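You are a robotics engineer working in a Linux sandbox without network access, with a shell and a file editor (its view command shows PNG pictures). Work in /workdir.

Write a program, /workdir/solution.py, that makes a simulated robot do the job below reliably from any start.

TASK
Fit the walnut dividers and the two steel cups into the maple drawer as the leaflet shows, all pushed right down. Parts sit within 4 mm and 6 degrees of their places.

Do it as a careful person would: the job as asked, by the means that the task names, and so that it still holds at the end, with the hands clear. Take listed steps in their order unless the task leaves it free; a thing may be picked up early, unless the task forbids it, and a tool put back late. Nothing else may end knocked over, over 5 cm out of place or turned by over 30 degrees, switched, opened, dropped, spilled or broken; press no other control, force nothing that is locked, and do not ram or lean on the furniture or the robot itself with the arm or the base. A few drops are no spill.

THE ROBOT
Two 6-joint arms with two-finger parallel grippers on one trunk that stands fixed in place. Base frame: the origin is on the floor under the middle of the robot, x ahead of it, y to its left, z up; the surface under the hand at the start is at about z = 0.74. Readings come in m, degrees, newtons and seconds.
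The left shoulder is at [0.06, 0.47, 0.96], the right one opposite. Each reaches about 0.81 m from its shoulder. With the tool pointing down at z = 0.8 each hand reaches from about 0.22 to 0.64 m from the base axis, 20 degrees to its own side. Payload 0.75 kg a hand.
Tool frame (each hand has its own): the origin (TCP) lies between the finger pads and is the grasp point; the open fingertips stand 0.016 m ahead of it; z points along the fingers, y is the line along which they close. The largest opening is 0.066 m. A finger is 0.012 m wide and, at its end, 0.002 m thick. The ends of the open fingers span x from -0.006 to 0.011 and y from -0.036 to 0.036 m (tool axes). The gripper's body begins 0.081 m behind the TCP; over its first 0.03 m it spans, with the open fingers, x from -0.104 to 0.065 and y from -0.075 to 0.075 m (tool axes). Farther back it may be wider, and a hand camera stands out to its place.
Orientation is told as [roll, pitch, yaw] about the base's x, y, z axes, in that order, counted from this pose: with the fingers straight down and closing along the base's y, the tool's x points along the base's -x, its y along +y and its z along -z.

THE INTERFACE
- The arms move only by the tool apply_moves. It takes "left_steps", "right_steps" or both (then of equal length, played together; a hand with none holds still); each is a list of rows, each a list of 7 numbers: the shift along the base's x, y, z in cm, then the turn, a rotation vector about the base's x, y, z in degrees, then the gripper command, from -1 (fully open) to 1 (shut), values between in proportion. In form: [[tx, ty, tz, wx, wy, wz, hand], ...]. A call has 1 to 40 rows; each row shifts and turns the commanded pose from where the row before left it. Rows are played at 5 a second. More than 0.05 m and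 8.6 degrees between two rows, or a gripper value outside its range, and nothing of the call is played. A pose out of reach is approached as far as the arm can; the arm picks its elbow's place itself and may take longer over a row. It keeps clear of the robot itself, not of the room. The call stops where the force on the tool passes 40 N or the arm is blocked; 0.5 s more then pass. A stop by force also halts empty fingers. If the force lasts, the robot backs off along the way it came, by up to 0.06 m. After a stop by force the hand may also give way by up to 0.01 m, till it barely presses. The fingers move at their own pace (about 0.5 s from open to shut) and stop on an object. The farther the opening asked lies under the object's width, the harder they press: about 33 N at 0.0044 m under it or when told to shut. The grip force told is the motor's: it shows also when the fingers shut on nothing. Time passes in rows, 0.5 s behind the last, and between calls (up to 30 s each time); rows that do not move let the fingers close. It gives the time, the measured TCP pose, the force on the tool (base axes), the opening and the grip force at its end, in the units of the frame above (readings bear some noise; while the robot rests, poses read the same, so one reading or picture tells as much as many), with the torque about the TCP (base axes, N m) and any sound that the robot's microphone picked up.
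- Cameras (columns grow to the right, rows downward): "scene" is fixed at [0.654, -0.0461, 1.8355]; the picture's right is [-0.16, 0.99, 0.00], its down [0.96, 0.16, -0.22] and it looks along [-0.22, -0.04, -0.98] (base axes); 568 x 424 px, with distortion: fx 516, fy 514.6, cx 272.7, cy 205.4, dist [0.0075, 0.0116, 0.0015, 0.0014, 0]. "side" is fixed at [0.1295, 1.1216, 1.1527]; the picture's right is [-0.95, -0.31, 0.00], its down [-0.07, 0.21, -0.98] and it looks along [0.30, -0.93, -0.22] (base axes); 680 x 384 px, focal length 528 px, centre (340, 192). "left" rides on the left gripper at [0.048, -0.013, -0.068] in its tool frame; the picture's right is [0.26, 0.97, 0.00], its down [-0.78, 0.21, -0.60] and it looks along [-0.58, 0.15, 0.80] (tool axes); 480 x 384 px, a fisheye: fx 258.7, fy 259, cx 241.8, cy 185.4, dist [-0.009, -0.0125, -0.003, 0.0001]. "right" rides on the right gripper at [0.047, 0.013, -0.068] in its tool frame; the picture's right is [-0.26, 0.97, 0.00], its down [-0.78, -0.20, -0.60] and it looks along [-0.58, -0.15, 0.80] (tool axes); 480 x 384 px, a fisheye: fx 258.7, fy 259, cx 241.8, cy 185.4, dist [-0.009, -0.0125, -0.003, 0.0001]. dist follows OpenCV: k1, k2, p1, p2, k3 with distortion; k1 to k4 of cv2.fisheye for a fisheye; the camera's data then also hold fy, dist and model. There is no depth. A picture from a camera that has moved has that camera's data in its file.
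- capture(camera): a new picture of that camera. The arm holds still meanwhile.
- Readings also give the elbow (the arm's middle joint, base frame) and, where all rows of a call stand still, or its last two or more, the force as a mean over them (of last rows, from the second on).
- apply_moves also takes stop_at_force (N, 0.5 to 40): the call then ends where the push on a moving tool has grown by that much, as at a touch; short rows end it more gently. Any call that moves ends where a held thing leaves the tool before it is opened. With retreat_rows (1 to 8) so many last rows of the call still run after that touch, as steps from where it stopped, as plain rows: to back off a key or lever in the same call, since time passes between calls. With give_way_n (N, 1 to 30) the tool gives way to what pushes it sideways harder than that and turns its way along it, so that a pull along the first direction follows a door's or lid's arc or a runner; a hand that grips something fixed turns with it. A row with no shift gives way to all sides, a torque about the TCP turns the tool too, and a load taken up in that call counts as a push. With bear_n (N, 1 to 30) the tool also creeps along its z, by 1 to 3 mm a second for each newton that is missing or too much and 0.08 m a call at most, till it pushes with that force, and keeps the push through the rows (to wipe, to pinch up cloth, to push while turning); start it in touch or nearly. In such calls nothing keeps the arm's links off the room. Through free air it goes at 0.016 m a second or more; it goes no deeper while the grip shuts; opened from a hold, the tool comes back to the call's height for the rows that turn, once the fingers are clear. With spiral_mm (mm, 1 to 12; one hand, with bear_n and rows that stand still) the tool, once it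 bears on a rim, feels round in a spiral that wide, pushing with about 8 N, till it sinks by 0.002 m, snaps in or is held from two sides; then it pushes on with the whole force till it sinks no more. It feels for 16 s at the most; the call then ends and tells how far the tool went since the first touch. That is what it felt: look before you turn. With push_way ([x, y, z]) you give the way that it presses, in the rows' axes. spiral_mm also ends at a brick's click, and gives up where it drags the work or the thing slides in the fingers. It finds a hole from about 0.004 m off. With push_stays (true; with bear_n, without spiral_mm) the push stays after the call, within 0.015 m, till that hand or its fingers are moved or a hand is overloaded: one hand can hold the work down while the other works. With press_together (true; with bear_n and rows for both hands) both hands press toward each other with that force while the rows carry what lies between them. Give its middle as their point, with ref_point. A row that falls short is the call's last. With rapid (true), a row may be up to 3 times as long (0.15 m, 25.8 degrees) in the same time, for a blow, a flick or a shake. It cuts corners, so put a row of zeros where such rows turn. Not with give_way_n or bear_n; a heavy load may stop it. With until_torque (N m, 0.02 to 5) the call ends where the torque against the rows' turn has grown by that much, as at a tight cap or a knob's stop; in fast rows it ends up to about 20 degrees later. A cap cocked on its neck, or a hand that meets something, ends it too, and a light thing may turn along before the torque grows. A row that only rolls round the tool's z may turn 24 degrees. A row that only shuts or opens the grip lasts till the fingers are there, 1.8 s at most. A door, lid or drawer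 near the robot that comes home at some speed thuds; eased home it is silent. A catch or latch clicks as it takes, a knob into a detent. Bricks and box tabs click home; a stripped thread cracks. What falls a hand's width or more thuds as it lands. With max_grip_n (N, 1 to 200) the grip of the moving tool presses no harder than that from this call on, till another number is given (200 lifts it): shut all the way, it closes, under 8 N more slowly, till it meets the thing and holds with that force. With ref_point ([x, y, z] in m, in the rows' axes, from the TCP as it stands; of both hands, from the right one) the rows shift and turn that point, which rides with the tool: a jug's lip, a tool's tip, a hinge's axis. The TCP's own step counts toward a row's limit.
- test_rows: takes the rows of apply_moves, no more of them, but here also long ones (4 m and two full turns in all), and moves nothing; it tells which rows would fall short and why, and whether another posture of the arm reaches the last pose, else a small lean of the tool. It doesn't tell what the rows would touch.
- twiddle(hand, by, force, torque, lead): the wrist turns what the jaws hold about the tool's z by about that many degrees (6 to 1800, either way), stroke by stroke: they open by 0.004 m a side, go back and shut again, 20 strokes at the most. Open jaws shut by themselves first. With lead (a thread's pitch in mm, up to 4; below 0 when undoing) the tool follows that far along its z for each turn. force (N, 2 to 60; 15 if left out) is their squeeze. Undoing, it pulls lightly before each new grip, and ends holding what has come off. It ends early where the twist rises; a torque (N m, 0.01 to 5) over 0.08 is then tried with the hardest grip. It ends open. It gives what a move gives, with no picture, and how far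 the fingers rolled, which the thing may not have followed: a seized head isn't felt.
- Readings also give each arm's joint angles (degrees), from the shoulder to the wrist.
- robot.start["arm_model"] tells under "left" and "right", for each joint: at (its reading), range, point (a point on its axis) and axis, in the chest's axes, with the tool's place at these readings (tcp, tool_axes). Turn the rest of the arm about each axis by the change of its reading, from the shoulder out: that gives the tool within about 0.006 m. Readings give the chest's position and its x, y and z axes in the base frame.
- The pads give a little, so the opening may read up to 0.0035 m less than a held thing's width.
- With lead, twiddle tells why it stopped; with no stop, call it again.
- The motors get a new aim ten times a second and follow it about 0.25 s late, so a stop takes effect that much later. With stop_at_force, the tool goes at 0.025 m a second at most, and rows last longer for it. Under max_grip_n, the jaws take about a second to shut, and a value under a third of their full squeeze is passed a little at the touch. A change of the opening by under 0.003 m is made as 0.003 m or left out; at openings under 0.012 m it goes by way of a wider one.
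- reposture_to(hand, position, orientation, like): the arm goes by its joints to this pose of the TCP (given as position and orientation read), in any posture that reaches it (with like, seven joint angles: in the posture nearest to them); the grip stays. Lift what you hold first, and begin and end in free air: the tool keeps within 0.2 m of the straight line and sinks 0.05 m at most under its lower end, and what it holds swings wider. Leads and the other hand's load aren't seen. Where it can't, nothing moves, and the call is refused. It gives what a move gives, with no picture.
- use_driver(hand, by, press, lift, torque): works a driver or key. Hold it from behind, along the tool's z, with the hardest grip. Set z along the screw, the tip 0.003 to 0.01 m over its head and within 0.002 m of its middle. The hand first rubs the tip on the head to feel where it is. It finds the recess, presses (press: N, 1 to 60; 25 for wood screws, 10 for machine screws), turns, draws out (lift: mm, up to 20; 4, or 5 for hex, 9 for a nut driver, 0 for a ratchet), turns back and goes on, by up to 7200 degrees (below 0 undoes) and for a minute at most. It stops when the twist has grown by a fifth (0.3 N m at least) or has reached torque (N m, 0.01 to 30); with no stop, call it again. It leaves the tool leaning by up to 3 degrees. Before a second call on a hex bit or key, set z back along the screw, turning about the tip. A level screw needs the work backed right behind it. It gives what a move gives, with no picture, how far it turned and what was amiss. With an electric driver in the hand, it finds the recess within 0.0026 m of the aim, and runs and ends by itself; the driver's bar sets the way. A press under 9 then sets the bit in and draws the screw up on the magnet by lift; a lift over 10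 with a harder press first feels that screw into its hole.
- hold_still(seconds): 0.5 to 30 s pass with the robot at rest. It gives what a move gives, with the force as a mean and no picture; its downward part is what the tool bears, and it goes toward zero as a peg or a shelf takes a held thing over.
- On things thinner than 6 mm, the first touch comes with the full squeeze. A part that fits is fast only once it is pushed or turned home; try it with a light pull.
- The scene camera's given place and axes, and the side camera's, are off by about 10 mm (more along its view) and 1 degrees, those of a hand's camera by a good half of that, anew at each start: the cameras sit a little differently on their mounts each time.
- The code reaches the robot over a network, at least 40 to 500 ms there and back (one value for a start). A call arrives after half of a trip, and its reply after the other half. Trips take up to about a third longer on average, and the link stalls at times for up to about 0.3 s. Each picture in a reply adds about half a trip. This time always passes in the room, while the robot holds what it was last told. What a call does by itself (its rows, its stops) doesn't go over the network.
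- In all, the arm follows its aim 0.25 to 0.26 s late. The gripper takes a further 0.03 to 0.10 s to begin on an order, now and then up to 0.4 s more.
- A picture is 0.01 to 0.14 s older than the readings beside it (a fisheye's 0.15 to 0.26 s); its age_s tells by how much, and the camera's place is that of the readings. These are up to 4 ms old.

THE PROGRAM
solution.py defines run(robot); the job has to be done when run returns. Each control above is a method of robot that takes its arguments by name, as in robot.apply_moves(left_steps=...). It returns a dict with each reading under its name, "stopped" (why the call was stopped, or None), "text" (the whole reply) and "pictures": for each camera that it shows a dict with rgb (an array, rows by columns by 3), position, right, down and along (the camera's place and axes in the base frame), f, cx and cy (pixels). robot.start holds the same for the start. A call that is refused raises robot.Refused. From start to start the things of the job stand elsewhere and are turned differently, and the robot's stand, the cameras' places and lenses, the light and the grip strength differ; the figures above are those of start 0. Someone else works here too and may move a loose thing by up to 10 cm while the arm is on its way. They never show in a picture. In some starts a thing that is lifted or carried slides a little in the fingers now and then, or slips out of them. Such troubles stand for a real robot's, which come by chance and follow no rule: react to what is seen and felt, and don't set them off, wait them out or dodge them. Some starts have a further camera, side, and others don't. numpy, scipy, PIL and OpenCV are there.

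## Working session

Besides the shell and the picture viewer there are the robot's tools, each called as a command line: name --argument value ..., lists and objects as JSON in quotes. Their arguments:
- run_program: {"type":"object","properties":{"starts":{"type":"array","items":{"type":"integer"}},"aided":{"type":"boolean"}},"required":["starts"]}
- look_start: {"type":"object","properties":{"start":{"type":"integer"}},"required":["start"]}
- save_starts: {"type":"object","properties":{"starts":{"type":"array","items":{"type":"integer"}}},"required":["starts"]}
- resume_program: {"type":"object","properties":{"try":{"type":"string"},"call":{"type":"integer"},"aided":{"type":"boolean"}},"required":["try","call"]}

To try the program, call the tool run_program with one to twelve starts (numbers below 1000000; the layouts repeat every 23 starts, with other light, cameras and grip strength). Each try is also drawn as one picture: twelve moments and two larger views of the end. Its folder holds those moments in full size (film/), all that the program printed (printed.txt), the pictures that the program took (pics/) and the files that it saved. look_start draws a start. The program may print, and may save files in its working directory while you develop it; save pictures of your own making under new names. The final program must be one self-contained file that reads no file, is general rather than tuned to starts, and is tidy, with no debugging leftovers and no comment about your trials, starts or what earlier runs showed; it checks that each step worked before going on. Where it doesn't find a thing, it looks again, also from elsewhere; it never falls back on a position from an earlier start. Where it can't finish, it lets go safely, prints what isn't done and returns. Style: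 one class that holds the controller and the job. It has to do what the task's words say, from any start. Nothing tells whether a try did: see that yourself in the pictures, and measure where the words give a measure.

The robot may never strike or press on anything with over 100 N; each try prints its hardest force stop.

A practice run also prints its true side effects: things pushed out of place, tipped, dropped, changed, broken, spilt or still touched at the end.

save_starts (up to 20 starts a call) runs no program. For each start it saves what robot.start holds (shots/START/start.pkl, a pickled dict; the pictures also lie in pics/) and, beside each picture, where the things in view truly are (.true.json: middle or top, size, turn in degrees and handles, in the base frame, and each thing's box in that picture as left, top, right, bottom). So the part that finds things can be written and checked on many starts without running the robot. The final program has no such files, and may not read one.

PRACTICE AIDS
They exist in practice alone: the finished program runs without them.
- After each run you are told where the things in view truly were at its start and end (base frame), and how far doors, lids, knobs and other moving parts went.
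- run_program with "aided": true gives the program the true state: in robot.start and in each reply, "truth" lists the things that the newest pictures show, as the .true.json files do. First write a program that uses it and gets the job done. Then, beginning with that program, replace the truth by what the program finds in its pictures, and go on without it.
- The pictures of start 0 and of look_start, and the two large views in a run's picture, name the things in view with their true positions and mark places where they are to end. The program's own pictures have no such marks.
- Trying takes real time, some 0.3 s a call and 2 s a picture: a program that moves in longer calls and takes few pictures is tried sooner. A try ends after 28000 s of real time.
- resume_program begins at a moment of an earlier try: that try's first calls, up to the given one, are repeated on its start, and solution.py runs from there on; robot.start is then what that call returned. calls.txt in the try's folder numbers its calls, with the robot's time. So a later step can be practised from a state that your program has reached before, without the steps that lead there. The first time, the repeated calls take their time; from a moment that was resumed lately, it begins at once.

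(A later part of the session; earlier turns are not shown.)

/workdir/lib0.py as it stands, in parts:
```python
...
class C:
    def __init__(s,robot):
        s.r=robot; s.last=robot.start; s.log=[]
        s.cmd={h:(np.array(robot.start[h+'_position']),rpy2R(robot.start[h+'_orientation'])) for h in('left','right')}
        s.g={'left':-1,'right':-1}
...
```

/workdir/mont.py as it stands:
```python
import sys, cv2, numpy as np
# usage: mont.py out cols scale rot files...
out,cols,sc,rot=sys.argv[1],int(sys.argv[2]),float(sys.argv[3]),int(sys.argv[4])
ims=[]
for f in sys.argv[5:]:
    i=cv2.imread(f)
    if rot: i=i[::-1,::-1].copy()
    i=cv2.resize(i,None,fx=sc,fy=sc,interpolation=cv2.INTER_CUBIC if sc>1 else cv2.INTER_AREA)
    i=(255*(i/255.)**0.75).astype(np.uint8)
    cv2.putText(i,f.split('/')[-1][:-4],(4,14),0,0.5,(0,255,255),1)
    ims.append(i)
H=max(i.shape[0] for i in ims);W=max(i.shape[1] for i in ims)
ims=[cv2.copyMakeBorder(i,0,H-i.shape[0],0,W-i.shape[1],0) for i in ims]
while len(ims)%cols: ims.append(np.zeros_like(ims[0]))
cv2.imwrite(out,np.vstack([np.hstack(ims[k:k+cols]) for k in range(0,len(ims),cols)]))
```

View /workdir/tmp/m.png

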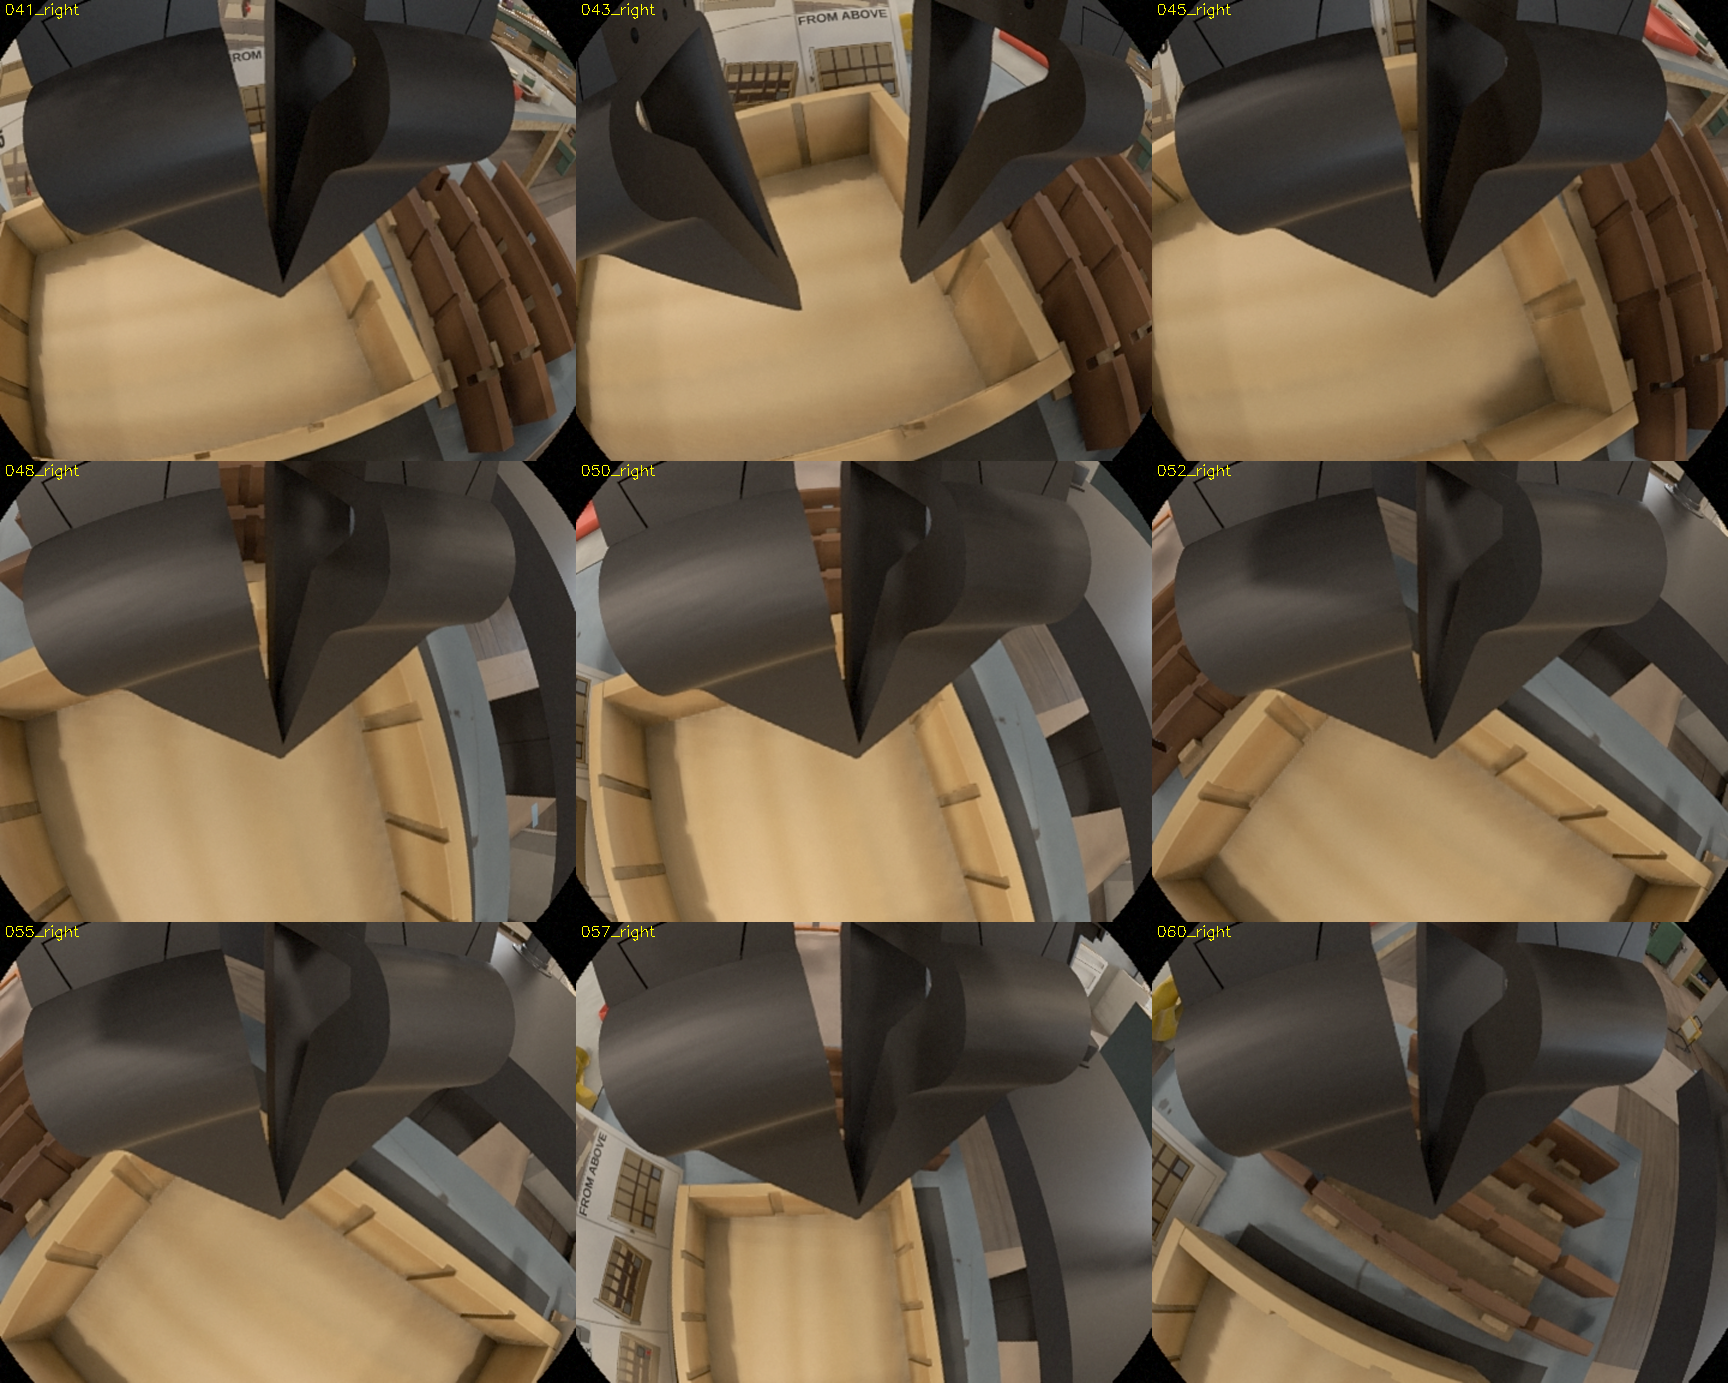

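View /workdir/tmp/m2.png

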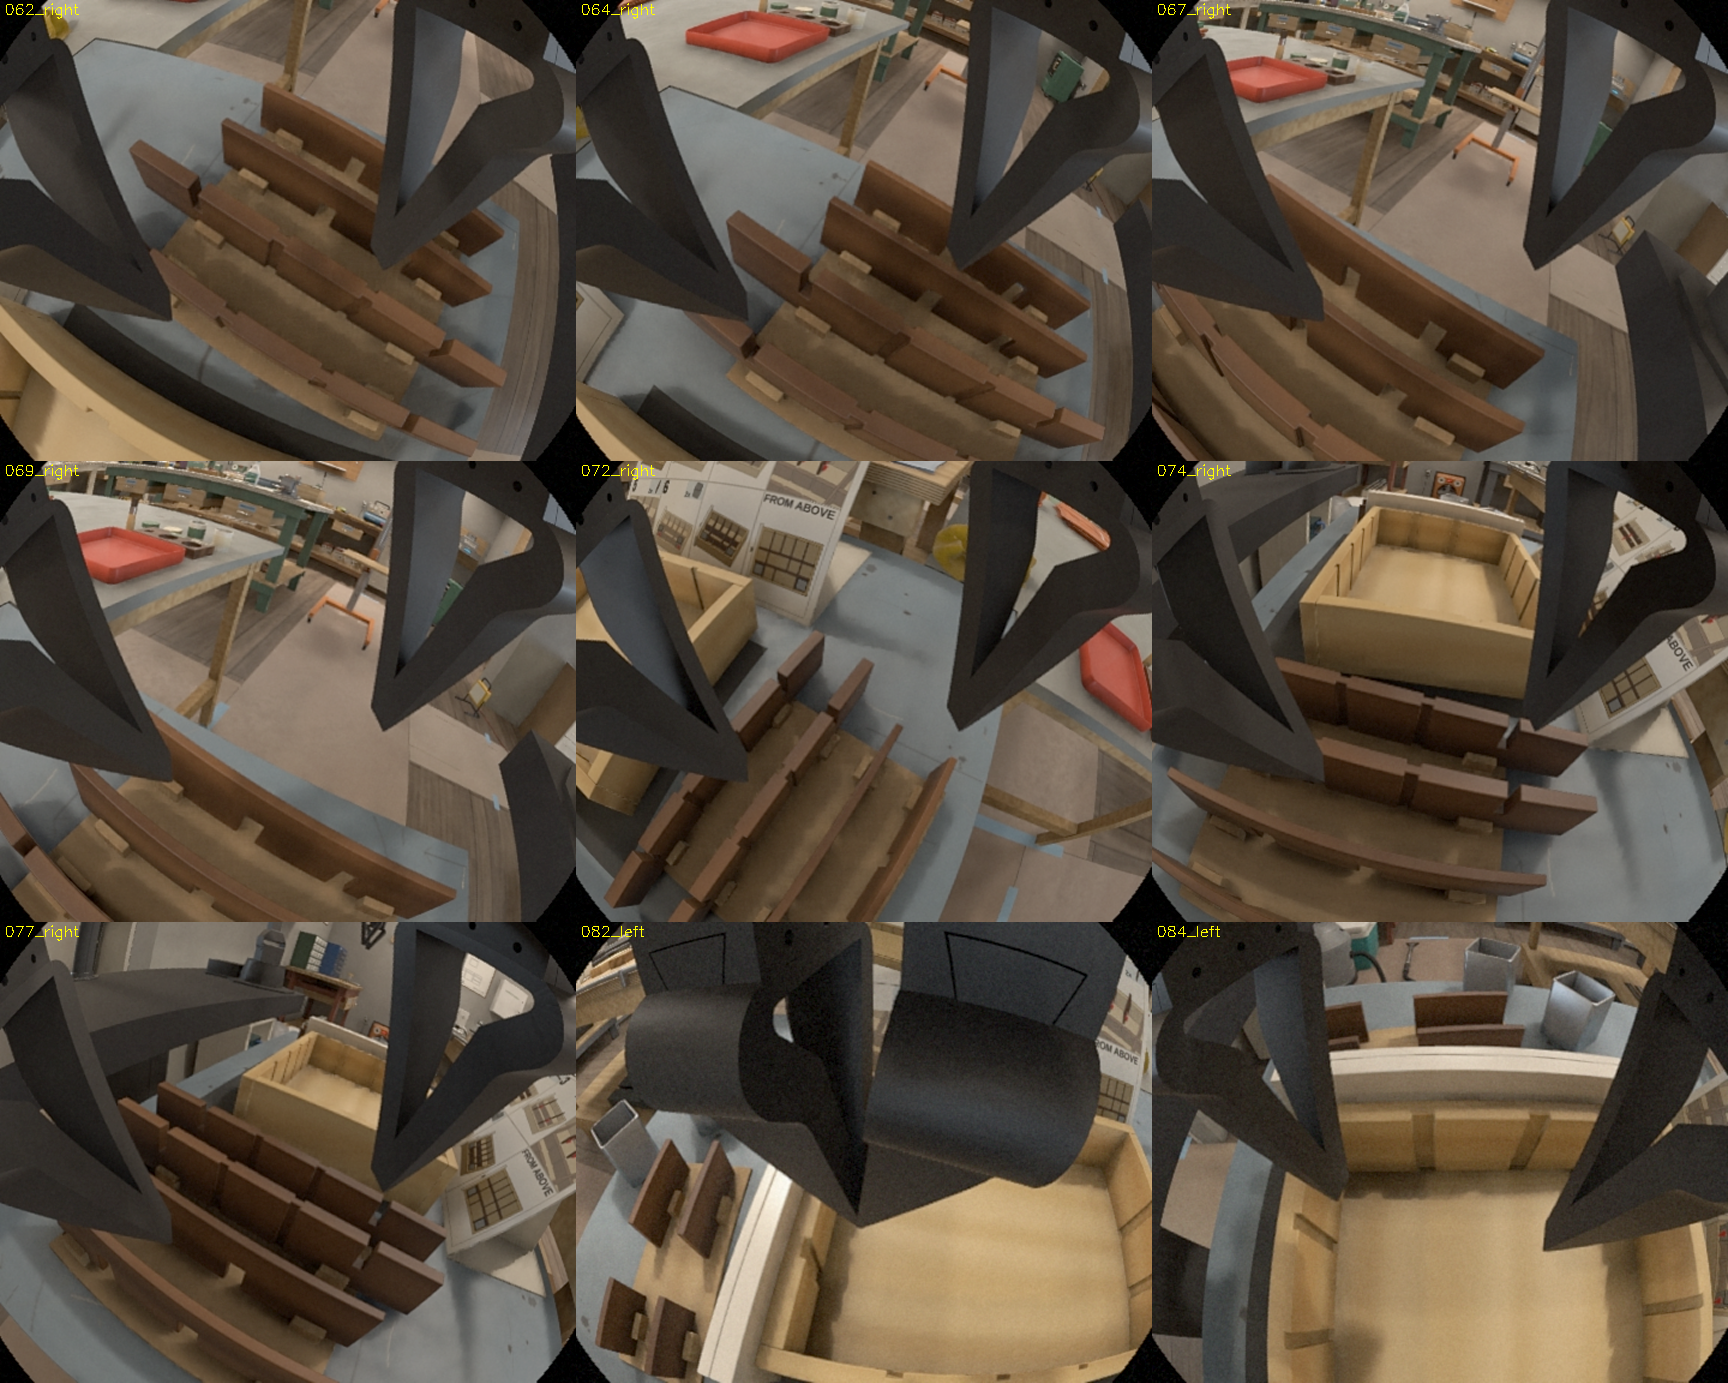

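View /workdir/tmp/m3.png

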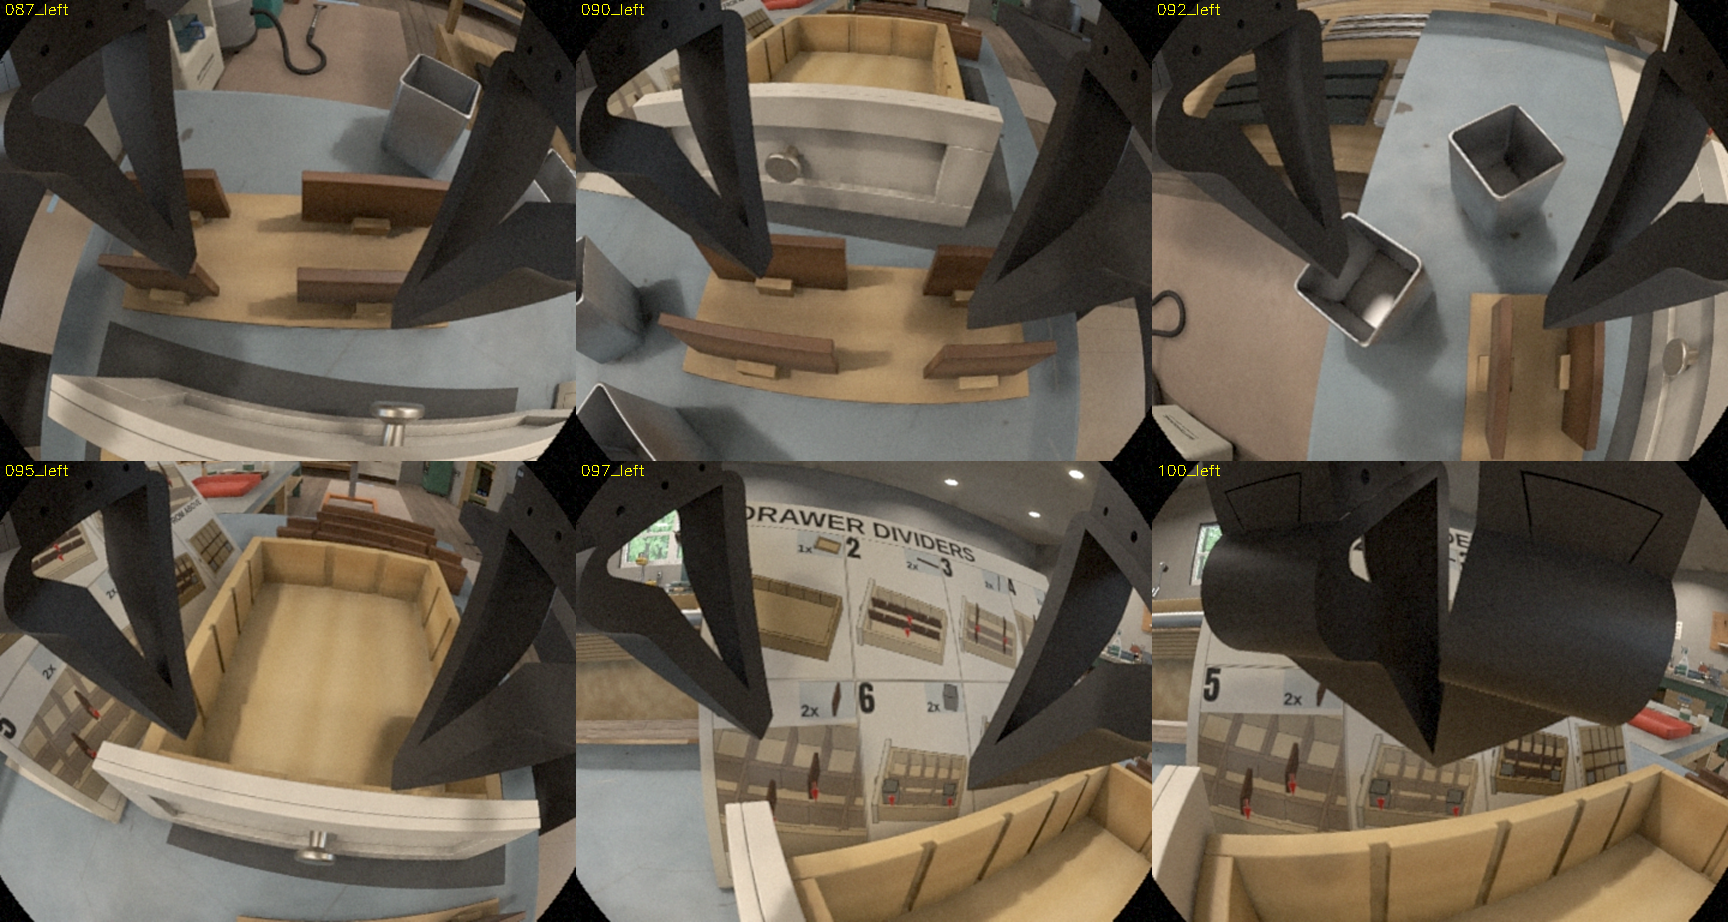

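```bash
cd /workdir; python3 - <<'E'
import cv2,numpy as np
def crop(f,x0,y0,x1,y1,s):
    i=cv2.imread(f)[::-1,::-1]
    i=cv2.resize(i[y0:y1,x0:x1],None,fx=s,fy=s,interpolation=cv2.INTER_CUBIC)
    return cv2.normalize(i,None,0,255,cv2.NORM_MINMAX)
a=crop('runs/003_start8/pics/012_right.png',240,220,400,360,4)
b=crop('runs/003_start8/pics/006_right.png',85,215,245,355,4)
c=crop('runs/004_start8/pics/100_left.png',30,190,190,330,4)
d=crop('runs/003_start8/pics/012_right.png',110,250,270,384,4)
d=cv2.copyMakeBorder(d,0,24,0,0,0)
cv2.imwrite('tmp/m.png',np.vstack([np.hstack([a,b]),np.hstack([c,d])]))
E
```

```text
(no output)
```

View /workdir/tmp/m.png

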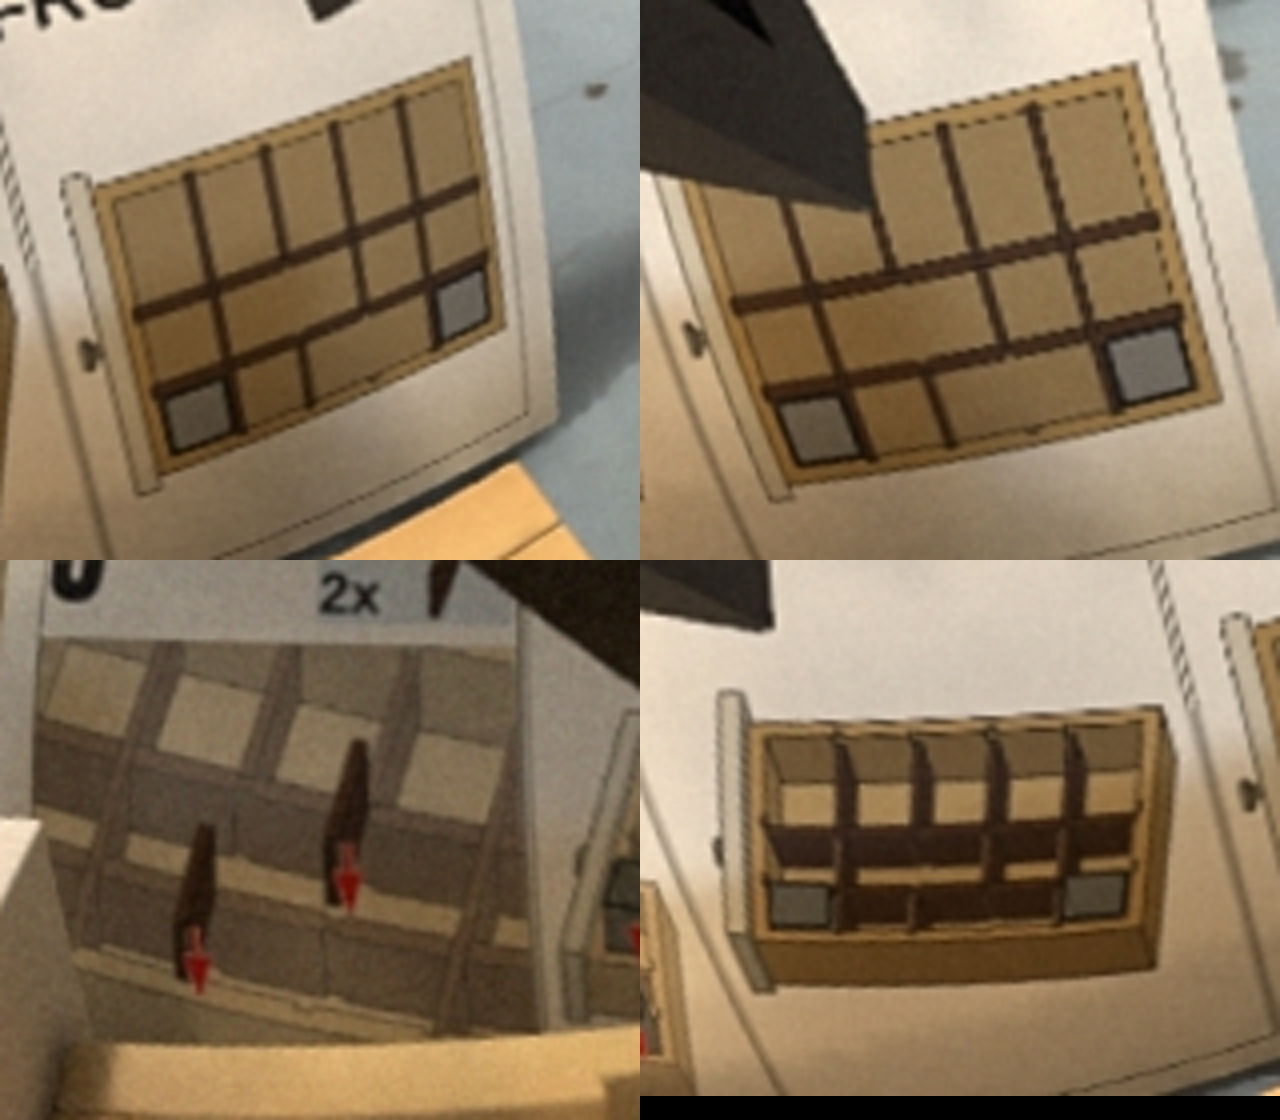

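```bash
cd /workdir
cat > vis.py <<'E'
import numpy as np, cv2
from scipy.spatial.transform import Rotation as Rot
def T(R=np.eye(3),p=(0,0,0)):
    M=np.eye(4); M[:3,:3]=R; M[:3,3]=p; return M
def Rv(w): return Rot.from_rotvec(w).as_matrix()
def Rz(deg): return Rv([0,0,np.radians(deg)])
def inv(M): return T(M[:3,:3].T,-M[:3,:3].T@M[:3,3])
def tf(M,P): return P@M[:3,:3].T+M[:3,3]
def exp6(x): return T(Rv(x[3:6]),x[:3])
def camT(pic):
    R=np.array([pic['right'],pic['down'],pic['along']],float).T
    U,_,V=np.linalg.svd(R); return T(U@V,pic['position'])
def project(pic,P):
    x,y,z=P[...,0],P[...,1],P[...,2]
    k=pic.get('dist',np.zeros(5))
    if pic.get('model')=='fisheye':
        r=np.hypot(x,y)+1e-12; t=np.minimum(np.arctan2(r,z),1.5); t2=t*t
        s=t*(1+t2*(k[0]+t2*(k[1]+t2*(k[2]+t2*k[3]))))/r
        a,b=x*s,y*s
    else:
        z=np.maximum(z,1e-3); x=x/z; y=y/z; r2=np.minimum(x*x+y*y,2)
        s=1+r2*(k[0]+r2*(k[1]+r2*k[4]))
        a=x*s+2*k[2]*x*y+k[3]*(r2+2*x*x); b=y*s+k[2]*(r2+2*y*y)+2*k[3]*x*y
    return np.stack([pic['f']*a+pic['cx'],pic.get('fy',pic['f'])*b+pic['cy']],-1)
def rays(pic,uv):
    uv=np.asarray(uv,float)
    a=(uv[...,0]-pic['cx'])/pic['f']; b=(uv[...,1]-pic['cy'])/pic.get('fy',pic['f'])
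    k=pic.get('dist',np.zeros(5))
    if pic.get('model')=='fisheye':
        d=np.hypot(a,b)+1e-12; t=d.copy()
        for _ in range(6):
            t2=t*t; t=d/(1+t2*(k[0]+t2*(k[1]+t2*(k[2]+t2*k[3]))))
        return np.stack([a/d*np.sin(t),b/d*np.sin(t),np.cos(t)],-1)
    x,y=a.copy(),b.copy()
    for _ in range(6):
        r2=x*x+y*y; s=1+r2*(k[0]+r2*(k[1]+r2*k[4]))
        x,y=(a-2*k[2]*x*y-k[3]*(r2+2*x*x))/s,(b-k[2]*(r2+2*y*y)-2*k[3]*x*y)/s
    v=np.stack([x,y,np.ones_like(x)],-1); return v/np.linalg.norm(v,axis=-1,keepdims=True)
def solid(add,cut=()):
    """boxes are (x0,x1,y0,y1,z0,z1). returns crease edges and covering boxes"""
    allb=np.round(np.array(list(add)+list(cut),float),7)
    g=[np.unique(allb[:,2*a:2*a+2]) for a in range(3)]
    occ=np.zeros([len(x)+1 for x in g],bool)
    for i,b in enumerate(allb):
        occ[tuple(slice(np.searchsorted(g[a],b[2*a])+1,np.searchsorted(g[a],b[2*a+1])+1) for a in range(3))]=i<len(add)
    E=[]
    for a in range(3):
        b,c=(a+1)%3,(a+2)%3
        o=occ.transpose(a,b,c)
        code=o[:,:-1,:-1]*1+o[:,1:,:-1]*2+o[:,:-1,1:]*4+o[:,1:,1:]*8
        for j in range(len(g[b])):
            for k in range(len(g[c])):
                line=code[:,j,k]; ch=np.flatnonzero(np.diff(line))
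                for i0,i1 in zip(ch[:-1],ch[1:]):
                    v=int(line[i0+1]); convex=v in(1,2,4,8)
                    if not convex and 15-v not in(1,2,4,8): continue
                    q=v if convex else 15-v; sg=-1 if convex else 1
                    p0=np.zeros(3);p0[[a,b,c]]=g[a][i0],g[b][j],g[c][k]; p1=p0.copy();p1[a]=g[a][i1]
                    n1=np.zeros(3);n2=np.zeros(3); n1[b]=sg*(1 if q in(2,8) else -1); n2[c]=sg*(1 if q in(4,8) else -1)
                    E.append(np.r_[p0,p1,n1,n2,convex])
    B=[]; left=occ.copy()
    while left.any():
        lo=np.argwhere(left)[0]; hi=lo+1
        for a in (2,0,1):
            while True:
                h=hi.copy();h[a]+=1
                if occ[lo[0]:h[0],lo[1]:h[1],lo[2]:h[2]].all(): hi=h
                else: break
        left[lo[0]:hi[0],lo[1]:hi[1],lo[2]:hi[2]]=False
        B.append([[g[a][lo[a]-1] for a in range(3)],[g[a][hi[a]-1] for a in range(3)]])
    return np.array(E),np.array(B)
def cast(o,D,B):
    """first hit distance (in units of D) of rays o+tD on boxes B; and hit face axis"""
    iD=1/np.where(np.abs(D)<1e-12,1e-12,D)
    t0=(B[None,:,0]-o)*iD[:,None]; t1=(B[None,:,1]-o)*iD[:,None]
    lo=np.minimum(t0,t1); near=lo.max(2); far=np.maximum(t0,t1).min(2)
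    near=np.where((near<far)&(near>0),near,np.inf)
    k=near.argmin(1); i=np.arange(len(D))
    return near[i,k],lo[i,k].argmax(1)
GEO=dict(L=.300,W=.220,t=.012,H=.066,zf=.008,d=.005,wl=.014,v1=-.049,v2=.018,wc=.009,u1=.0905,u2=.030,ft=.018,fw=.274,fh=.100,dc=.005,
         lu1=.0905,lu2=.030,ln=.009,lg=.009,ld=.003,lnd=.026,cv1=-.049,cv2=.018,cn=.014,cnd=.026)
def drawer(g):
    L,W,t,H=g['L']/2,g['W']/2,g['t'],g['H']
    add=[(-L-t,L+t,-W-t,W+t,0,H),(-L-t-g['ft'],-L-t,-g['fw']/2,g['fw']/2,0,g['fh'])]
    cut=[(-L,L,-W,W,g['zf'],H)]
    cut+=[(-L-g['d'],L+g['d'],v-g['wl']/2,v+g['wl']/2,g['zf'],H) for v in(g['v1'],g['v2'])]
    cut+=[(u-g['wc']/2,u+g['wc']/2,-W-g['dc'],W+g['dc'],g['zf'],H) for u in(-g['u1'],-g['u2'],g['u2'],g['u1'])]
    return solid(add,cut)
def longd(g):
    cut=[(u-g['ln']/2,u+g['ln']/2,-.006,.006,.025-g['lnd'],.025) for u in(-g['lu1'],g['lu1'])]
    for u in(-g['lu2'],g['lu2']): cut+=[(u-g['lg']/2,u+g['lg']/2,-.006,-.006+g['ld'],-.025,.025),(u-g['lg']/2,u+g['lg']/2,.006-g['ld'],.006,-.025,.025)]
    return solid([(-.154,.154,-.006,.006,-.025,.025)],cut)
def crossd(g):
    return solid([(-.114,.114,-.0035,.0035,-.025,.025)],[(v-g['cn']/2,v+g['cn']/2,-.0035,.0035,-.025,-.025+g['cnd']) for v in(g['cv1'],g['cv2'])])
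def plain(l): return solid([(-l/2,l/2,-.0035,.0035,-.025,.025)])
def samples(E,step):
    n=np.maximum(1,np.round(np.linalg.norm(E[:,3:6]-E[:,:3],axis=1)/step).astype(int))
    idx=np.repeat(np.arange(len(E)),n); fr=np.concatenate([(np.arange(k)+.5)/k for k in n])
    return idx,fr
def pts(E,idx,fr): return E[idx,:3]+(E[idx,3:6]-E[idx,:3])*fr[:,None]
def visible(Pw,cam,objs):
    ok=np.ones(len(Pw),bool)
    for (E,B),M in objs:
        Mi=inv(M); o=tf(Mi,cam[:3,3]); D=tf(Mi,Pw)-o
        ok&=cast(o,D,B+np.array([[2e-5],[-2e-5]]))[0]>1-1e-4
    return ok
def overlay(pic,cam,objs,s=2,rot=True,img=None):
    im=cv2.resize(pic['rgb'][:,:,::-1],None,fx=s,fy=s,interpolation=cv2.INTER_CUBIC)
    im=(255*(im/255.)**0.75).astype(np.uint8)
    for (E,B),M in objs:
        Pw=tf(M,pts(E,*samples(E,.0015))); Pw=Pw[visible(Pw,cam,objs)]
        uv=(project(pic,tf(inv(cam),Pw))+.5)*s-.5
        for u,v in np.round(uv).astype(int):
            if 0<=u<im.shape[1] and 0<=v<im.shape[0]: im[v,u]=(0,255,0) 
    return im[::-1,::-1].copy() if rot and pic.get('model')=='fisheye' else im
E
cat > tmp/b.py <<'E'
import sys; sys.path.insert(0,'/workdir')
from vis import *; import pickle
log=pickle.load(open('runs/004_start8/log.pkl','rb'))
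caps=[l for l in log if l[0]=='cap']
g=GEO
D=T(Rz(-88),[.459,.001,.74])@T(p=[.020,0,0])
objs=[(drawer(g),D),(longd(g),T(Rz(-6),[.424,-.248,.771])),(longd(g),T(Rz(-6),[.418,-.300,.771])),(crossd(g),T(Rz(-6),[.412,-.353,.771])),(crossd(g),T(Rz(-6),[.406,-.406,.771]))]
print(len(objs[0][0][0]),len(objs[0][0][1]))
ims=[overlay(caps[k][2],camT(caps[k][2]),objs,s=1.6) for k in (4,14,18,22)]
cv2.imwrite('tmp/m.png',np.vstack([np.hstack(ims[:2]),np.hstack(ims[2:])]))
E
python3 tmp/b.py
```

```text
180 24
```

View /workdir/tmp/m.png

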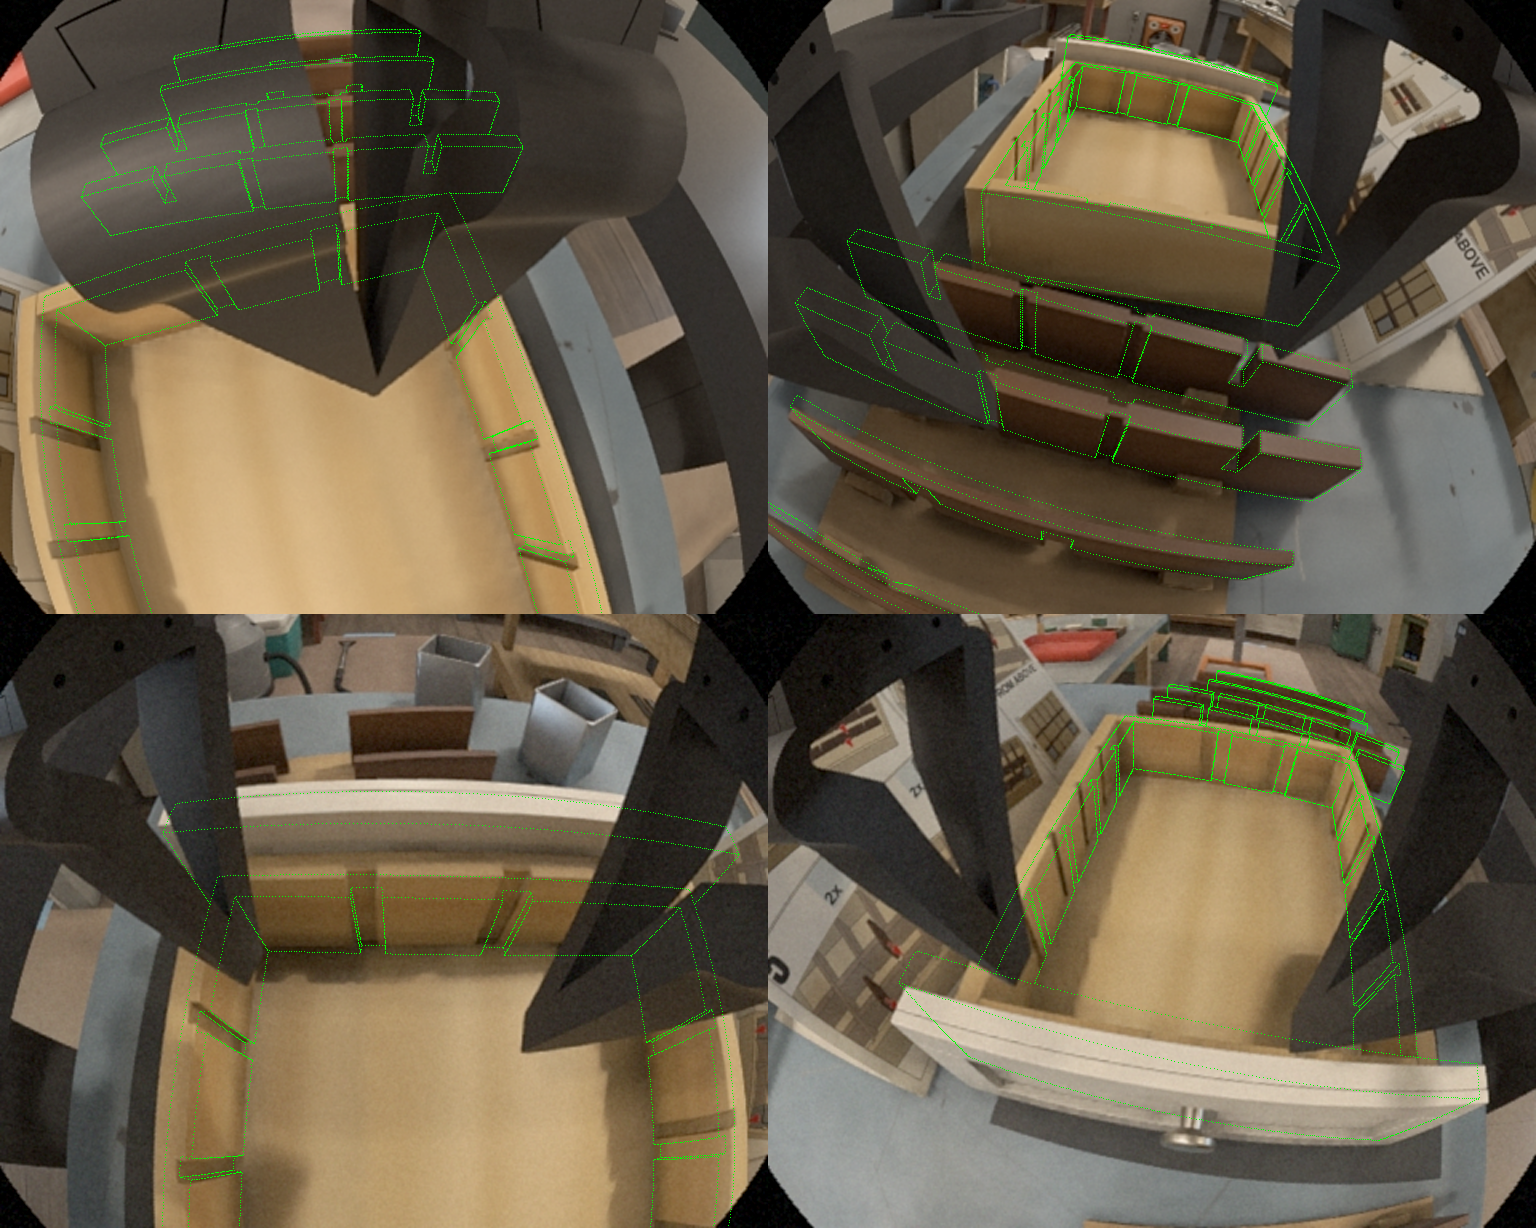

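```bash
cd /workdir; cat > fitgeo.py <<'E'
import sys; sys.path.insert(0,'/workdir')
from vis import *; import pickle, json, glob
from scipy.optimize import least_squares
def prep(pic):
    f=cv2.GaussianBlur(pic['rgb'].astype(np.float32),(0,0),0.7)
    return np.log(f+12)
def measure(pic,L,cam,objs,k,step,R,minc=0.02):
    (E,B),M=objs[k]; idx,fr=samples(E,step)
    Pw=tf(M,pts(E,idx,fr)); d=E[idx,3:6]-E[idx,:3]; d=d/np.linalg.norm(d,axis=1)[:,None]@M[:3,:3].T
    ci=inv(cam); uv=project(pic,tf(ci,Pw)); t=project(pic,tf(ci,Pw+d*1e-3))-uv
    tl=np.linalg.norm(t,axis=1); t/=tl[:,None]+1e-9; n=np.c_[-t[:,1],t[:,0]]
    h,w=L.shape[:2]
    ok=(uv[:,0]>6)&(uv[:,0]<w-7)&(uv[:,1]>6)&(uv[:,1]<h-7)&(np.hypot(uv[:,0]-pic['cx'],uv[:,1]-pic['cy'])<262)&(tl>0.3)
    ok[ok]=visible(Pw[ok],cam,objs)
    idx,fr,uv,t,n=idx[ok],fr[ok],uv[ok],t[ok],n[ok]
    if not len(idx): return None
    s=np.arange(-R-3,R+3.01,.5); a=np.arange(-2,2.1,1)
    G=(uv[:,None,None]+n[:,None,None]*s[None,:,None,None]+t[:,None,None]*a[None,None,:,None]).astype(np.float32)
    pr=cv2.remap(L,G[...,0].reshape(len(uv),-1),G[...,1].reshape(len(uv),-1),cv2.INTER_LINEAR,borderMode=cv2.BORDER_REPLICATE).reshape(len(uv),len(s),len(a),3).mean(2)
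    lin=np.exp(pr)
    g=np.zeros(pr.shape[:2]); g[:,1:-1]=np.linalg.norm(lin[:,2:]-lin[:,:-2],axis=2)/np.linalg.norm(lin.mean(1),axis=1)[:,None]
    pk=np.zeros_like(g,bool); pk[:,6:-6]=(g[:,6:-6]>g[:,5:-7])&(g[:,6:-6]>=g[:,7:-5])&(g[:,6:-6]>minc)
    sc=np.where(pk,np.minimum(g,.08)*np.exp(-.5*(s/(R*.6))**2),0); j=np.clip(sc.argmax(1),6,len(s)-7); i=np.arange(len(j))
    good=sc.max(1)>0
    off=s[j]+.5*.5*(g[i,j-1]-g[i,j+1])/np.minimum(g[i,j-1]-2*g[i,j]+g[i,j+1],-1e-9)
    def wood(c): return (c[:,0]-c[:,2]>0.22)|(c.mean(1)>np.log(130))
    def finger(c): return (c[:,0]-c[:,2]<0.22)&(c.mean(1)<np.log(95))
    A,Bc=pr[i,j-5],pr[i,j+5]
    Mi=inv(M); o=tf(Mi,cam[:3,3]); v=o-pts(E,idx,fr)
    sil=((v*E[idx,6:9]).sum(1)<0)|((v*E[idx,9:12]).sum(1)<0)
    good&=np.where(sil,wood(A)|wood(Bc),wood(A)&wood(Bc))
    return idx[good],fr[good],(uv+n*off[:,None])[good],n[good],g[i,j][good]
def fit(pics,cams,build,g,free,sched,which,poses,posefree=False):
    Ls=[prep(p) for p in pics]
    for R in sched:
        objs=build(g,poses); ms=[[measure(p,L,c,objs,k,.004,R) for k in which] for p,L,c in zip(pics,Ls,cams)]
        def res(objs,cam,p,m):
            out=[]
            for k,mm in zip(which,m):
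                if mm is None: continue
                (E,B),M=objs[k]; out.append(((project(p,tf(inv(cam)@M,pts(E,mm[0],mm[1])))-mm[2])*mm[3]).sum(1))
            return np.concatenate(out) if out else np.zeros(0)
        for it in range(3):
            objs=build(g,poses); var=[build({**g,f:g[f]+2e-5},poses) for f in free]
            if posefree:
                for k in range(len(poses)):
                    for a in range(6):
                        q=list(poses); q[k]=poses[k]@exp6(np.eye(6)[a]*2e-5); var.append([(o[0],m) for o,m in zip(objs,q)])
            nf=len(var); N=nf+6*len(pics); H=np.zeros((N,N)); b=np.zeros(N); allr=[]
            for i,(p,c,m) in enumerate(zip(pics,cams,ms)):
                r=res(objs,c,p,m); allr.append(r)
                if not len(r): continue
                J=np.array([(res(v,c,p,m)-r)/2e-5 for v in var]+[(res(objs,c@exp6(np.eye(6)[a]*1e-5),p,m)-r)/1e-5 for a in range(6)]).T
                w=1/(1+(r/(R*.15))**2)**2/(R*.3)**2
                ix=np.r_[0:nf,nf+6*i:nf+6*i+6]; H[np.ix_(ix,ix)]+=J.T@(J*w[:,None]); b[ix]+=J.T@(w*r)
            H+=np.diag(np.r_[np.full(nf,1/.003**2),np.tile([1/.004**2]*3+[1/.03**2]*3,len(pics))])
            x=-np.linalg.solve(H,b)
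            g={**g,**{f:g[f]+x[j] for j,f in enumerate(free)}}
            if posefree: poses=[poses[k]@exp6(x[len(free)+6*k:len(free)+6*k+6]) for k in range(len(poses))]
            cams=[c@exp6(x[nf+6*i:nf+6*i+6]) for i,c in enumerate(cams)]
        print(R,'med',np.round(np.median(np.abs(np.concatenate(allr))),2),{f:round(g[f]*1000,2) for f in free})
    return g,cams,poses,allr
def load(run,names):
    out=[]
    for n in names:
        p=json.load(open(f'runs/{run}/pics/{n}.json')); p['rgb']=cv2.imread(f'runs/{run}/pics/{n}.png')[:,:,::-1].copy(); out.append(p)
    return out
if __name__=='__main__':
    pics=load('004_start8',['043_right','045_right','048_right','050_right','052_right','055_right','057_right','074_right','082_left','084_left','090_left','095_left','097_left','100_left'])+load('003_start8',['022_right','026_right','029_right'])
    cams=[camT(p) for p in pics]
    D=T(Rz(-88),[.459,.001,.74])@T(p=[.020,0,0])
    g={**GEO,'H':.074,'zf':.012,'v1':-.048}
    build=lambda g,poses:[(drawer(g),poses[0])]
    g,cams,_,r=fit(pics,cams,build,g,[],[16,12,10,8],[0],[D])
    g,cams,_,r=fit(pics,cams,build,g,['W','H','zf','v1','v2','u1','u2','fh','t'],[10,8,8,6,6,4,4],[0],[D])
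    g,cams,_,r=fit(pics,cams,build,g,['W','H','zf','v1','v2','u1','u2','fh','t','fw','ft','wl','wc','d','dc'],[4,3,3,2,2,2,1.5,1.5],[0],[D])
    for p,c,rr in zip(pics,cams,r):
        e=inv(camT(p))@c; print(len(rr),np.round(np.median(abs(rr)),2),np.round((c-camT(p))[:3,3]*1000,1),np.round(Rot.from_matrix(c[:3,:3]@camT(p)[:3,:3].T).as_rotvec(degrees=True),1))
    pickle.dump((g,cams),open('tmp/geo.pkl','wb'))
    objs=build(g,[D])
    ims=[overlay(pics[k],cams[k],objs,s=1.6) for k in (2,9,11,16)]
    cv2.imwrite('tmp/m.png',np.vstack([np.hstack(ims[:2]),np.hstack(ims[2:])]))
E
time python3 fitgeo.py | sed 's/np.float64//g'
```

```text
16 med 3.01 {}
12 med 2.31 {}
10 med 1.89 {}
8 med 1.57 {}
10 med 1.65 {'W': (220.02), 'H': (73.75), 'zf': (11.62), 'v1': (-48.16), 'v2': (17.74), 'u1': (90.9), 'u2': (30.03), 'fh': (99.49), 't': (12.89)}
8 med 1.35 {'W': (220.02), 'H': (73.79), 'zf': (11.35), 'v1': (-48.22), 'v2': (17.59), 'u1': (90.98), 'u2': (30.09), 'fh': (99.45), 't': (13.34)}
8 med 1.3 {'W': (220.11), 'H': (73.99), 'zf': (10.97), 'v1': (-48.35), 'v2': (17.39), 'u1': (91.03), 'u2': (30.12), 'fh': (99.37), 't': (13.61)}
6 med 1.05 {'W': (220.11), 'H': (74.24), 'zf': (10.47), 'v1': (-48.47), 'v2': (17.26), 'u1': (90.92), 'u2': (30.13), 'fh': (99.39), 't': (13.73)}
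6 med 1.0 {'W': (220.17), 'H': (74.49), 'zf': (9.93), 'v1': (-48.56), 'v2': (17.19), 'u1': (90.86), 'u2': (30.1), 'fh': (99.49), 't': (13.72)}
4 med 0.78 {'W': (220.32), 'H': (74.74), 'zf': (9.76), 'v1': (-48.56), 'v2': (17.21), 'u1': (90.78), 'u2': (30.09), 'fh': (99.67), 't': (13.73)}
4 med 0.76 {'W': (220.4), 'H': (74.84), 'zf': (9.62), 'v1': (-48.55), 'v2': (17.23), 'u1': (90.74), 'u2': (30.09), 'fh': (99.77), 't': (13.71)}
4 med 0.76 {'W': (220.47), 'H': (74.91), 'zf': (9.58), 'v1': (-48.52), 'v2': (17.17), 'u1': (90.69), 'u2': (30.05), 'fh': (99.83), 't': (13.69), 'fw': (274.19), 'ft': (18.08), 'wl': (14.11), 'wc': (8.93), 'd': (4.75), 'dc': (4.76)}
3 med 0.65 {'W': (220.52), 'H': (74.93), 'zf': (9.58), 'v1': (-48.47), 'v2': (17.14), 'u1': (90.66), 'u2': (30.03), 'fh': (99.94), 't': (13.7), 'fw': (274.39), 'ft': (18.13), 'wl': (14.18), 'wc': (8.92), 'd': (4.64), 'dc': (4.65)}
3 med 0.64 {'W': (220.56), 'H': (74.94), 'zf': (9.57), 'v1': (-48.46), 'v2': (17.03), 'u1': (90.64), 'u2': (29.99), 'fh': (99.96), 't': (13.71), 'fw': (274.71), 'ft': (18.22), 'wl': (14.23), 'wc': (8.92), 'd': (4.55), 'dc': (4.58)}
2 med 0.52 {'W': (220.57), 'H': (74.96), 'zf': (9.62), 'v1': (-48.45), 'v2': (16.99), 'u1': (90.63), 'u2': (29.97), 'fh': (100.01), 't': (13.73), 'fw': (274.8), 'ft': (18.25), 'wl': (14.24), 'wc': (8.94), 'd': (4.53), 'dc': (4.55)}
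2 med 0.52 {'W': (220.56), 'H': (74.95), 'zf': (9.62), 'v1': (-48.42), 'v2': (16.95), 'u1': (90.62), 'u2': (29.95), 'fh': (100.01), 't': (13.74), 'fw': (274.93), 'ft': (18.32), 'wl': (14.25), 'wc': (8.96), 'd': (4.48), 'dc': (4.55)}
2 med 0.52 {'W': (220.56), 'H': (74.96), 'zf': (9.63), 'v1': (-48.41), 'v2': (16.88), 'u1': (90.61), 'u2': (29.94), 'fh': (100.01), 't': (13.75), 'fw': (275.13), 'ft': (18.35), 'wl': (14.26), 'wc': (8.97), 'd': (4.45), 'dc': (4.53)}
1.5 med 0.45 {'W': (220.55), 'H': (74.94), 'zf': (9.59), 'v1': (-48.39), 'v2': (16.83), 'u1': (90.61), 'u2': (29.92), 'fh': (99.94), 't': (13.75), 'fw': (275.16), 'ft': (18.43), 'wl': (14.25), 'wc': (8.98), 'd': (4.46), 'dc': (4.53)}
1.5 med 0.45 {'W': (220.56), 'H': (74.96), 'zf': (9.59), 'v1': (-48.38), 'v2': (16.81), 'u1': (90.61), 'u2': (29.91), 'fh': (99.94), 't': (13.76), 'fw': (275.18), 'ft': (18.49), 'wl': (14.25), 'wc': (8.98), 'd': (4.48), 'dc': (4.53)}
350 0.59 [2.3 0.3 0.6] [-0.7  0.7 -0.3]
256 0.6 [ -0.4 -10.7   2.6] [2.1 0.9 1.8]
431 0.21 [ 0.2 -2.1 -0.5] [ 0.2  1.5 -0.9]
449 0.61 [-3.9  6.   1.6] [-2.2 -0.4  0.7]
537 0.16 [ 1.1 -1.2 -1.3] [-0.5  1.2 -1.2]
527 0.33 [ 2.6 -2.9 -1.1] [-0.2  1.5 -1.1]
401 0.32 [-33.2   0.4   9.9] [-0.1 -5.4 -0.7]
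839 0.5 [-16.7  -1.5  -0.5] [ 0.6  0.3 -3.2]
356 0.38 [-3.3  7.1 -4.9] [-0.4 -2.1 -3.2]
496 0.66 [1.  2.7 2.2] [-1.1  0.1 -0.8]
442 0.63 [-2.3 12.3 -1. ] [-0.5 -1.8 -0.9]
780 0.68 [-7.8  1.8 -2.5] [-1.3 -0.8  0.4]
392 0.73 [8.9 4.8 6.5] [ 0.6  2.6 -2.7]
320 0.69 [-5.2  4.5 -0.4] [ 0.4 -2.5 -1.8]
554 0.45 [ 0.1  2.9 -2.4] [-0.1 -0.1 -1.4]
598 0.54 [2.7 4.6 4.3] [-1.6  1.2 -0.8]
569 0.19 [-1.  -5.1 -0.8] [-0.3  0.7 -1.2]
real	0m10.372s
user	0m10.314s
sys	0m0.303s
```

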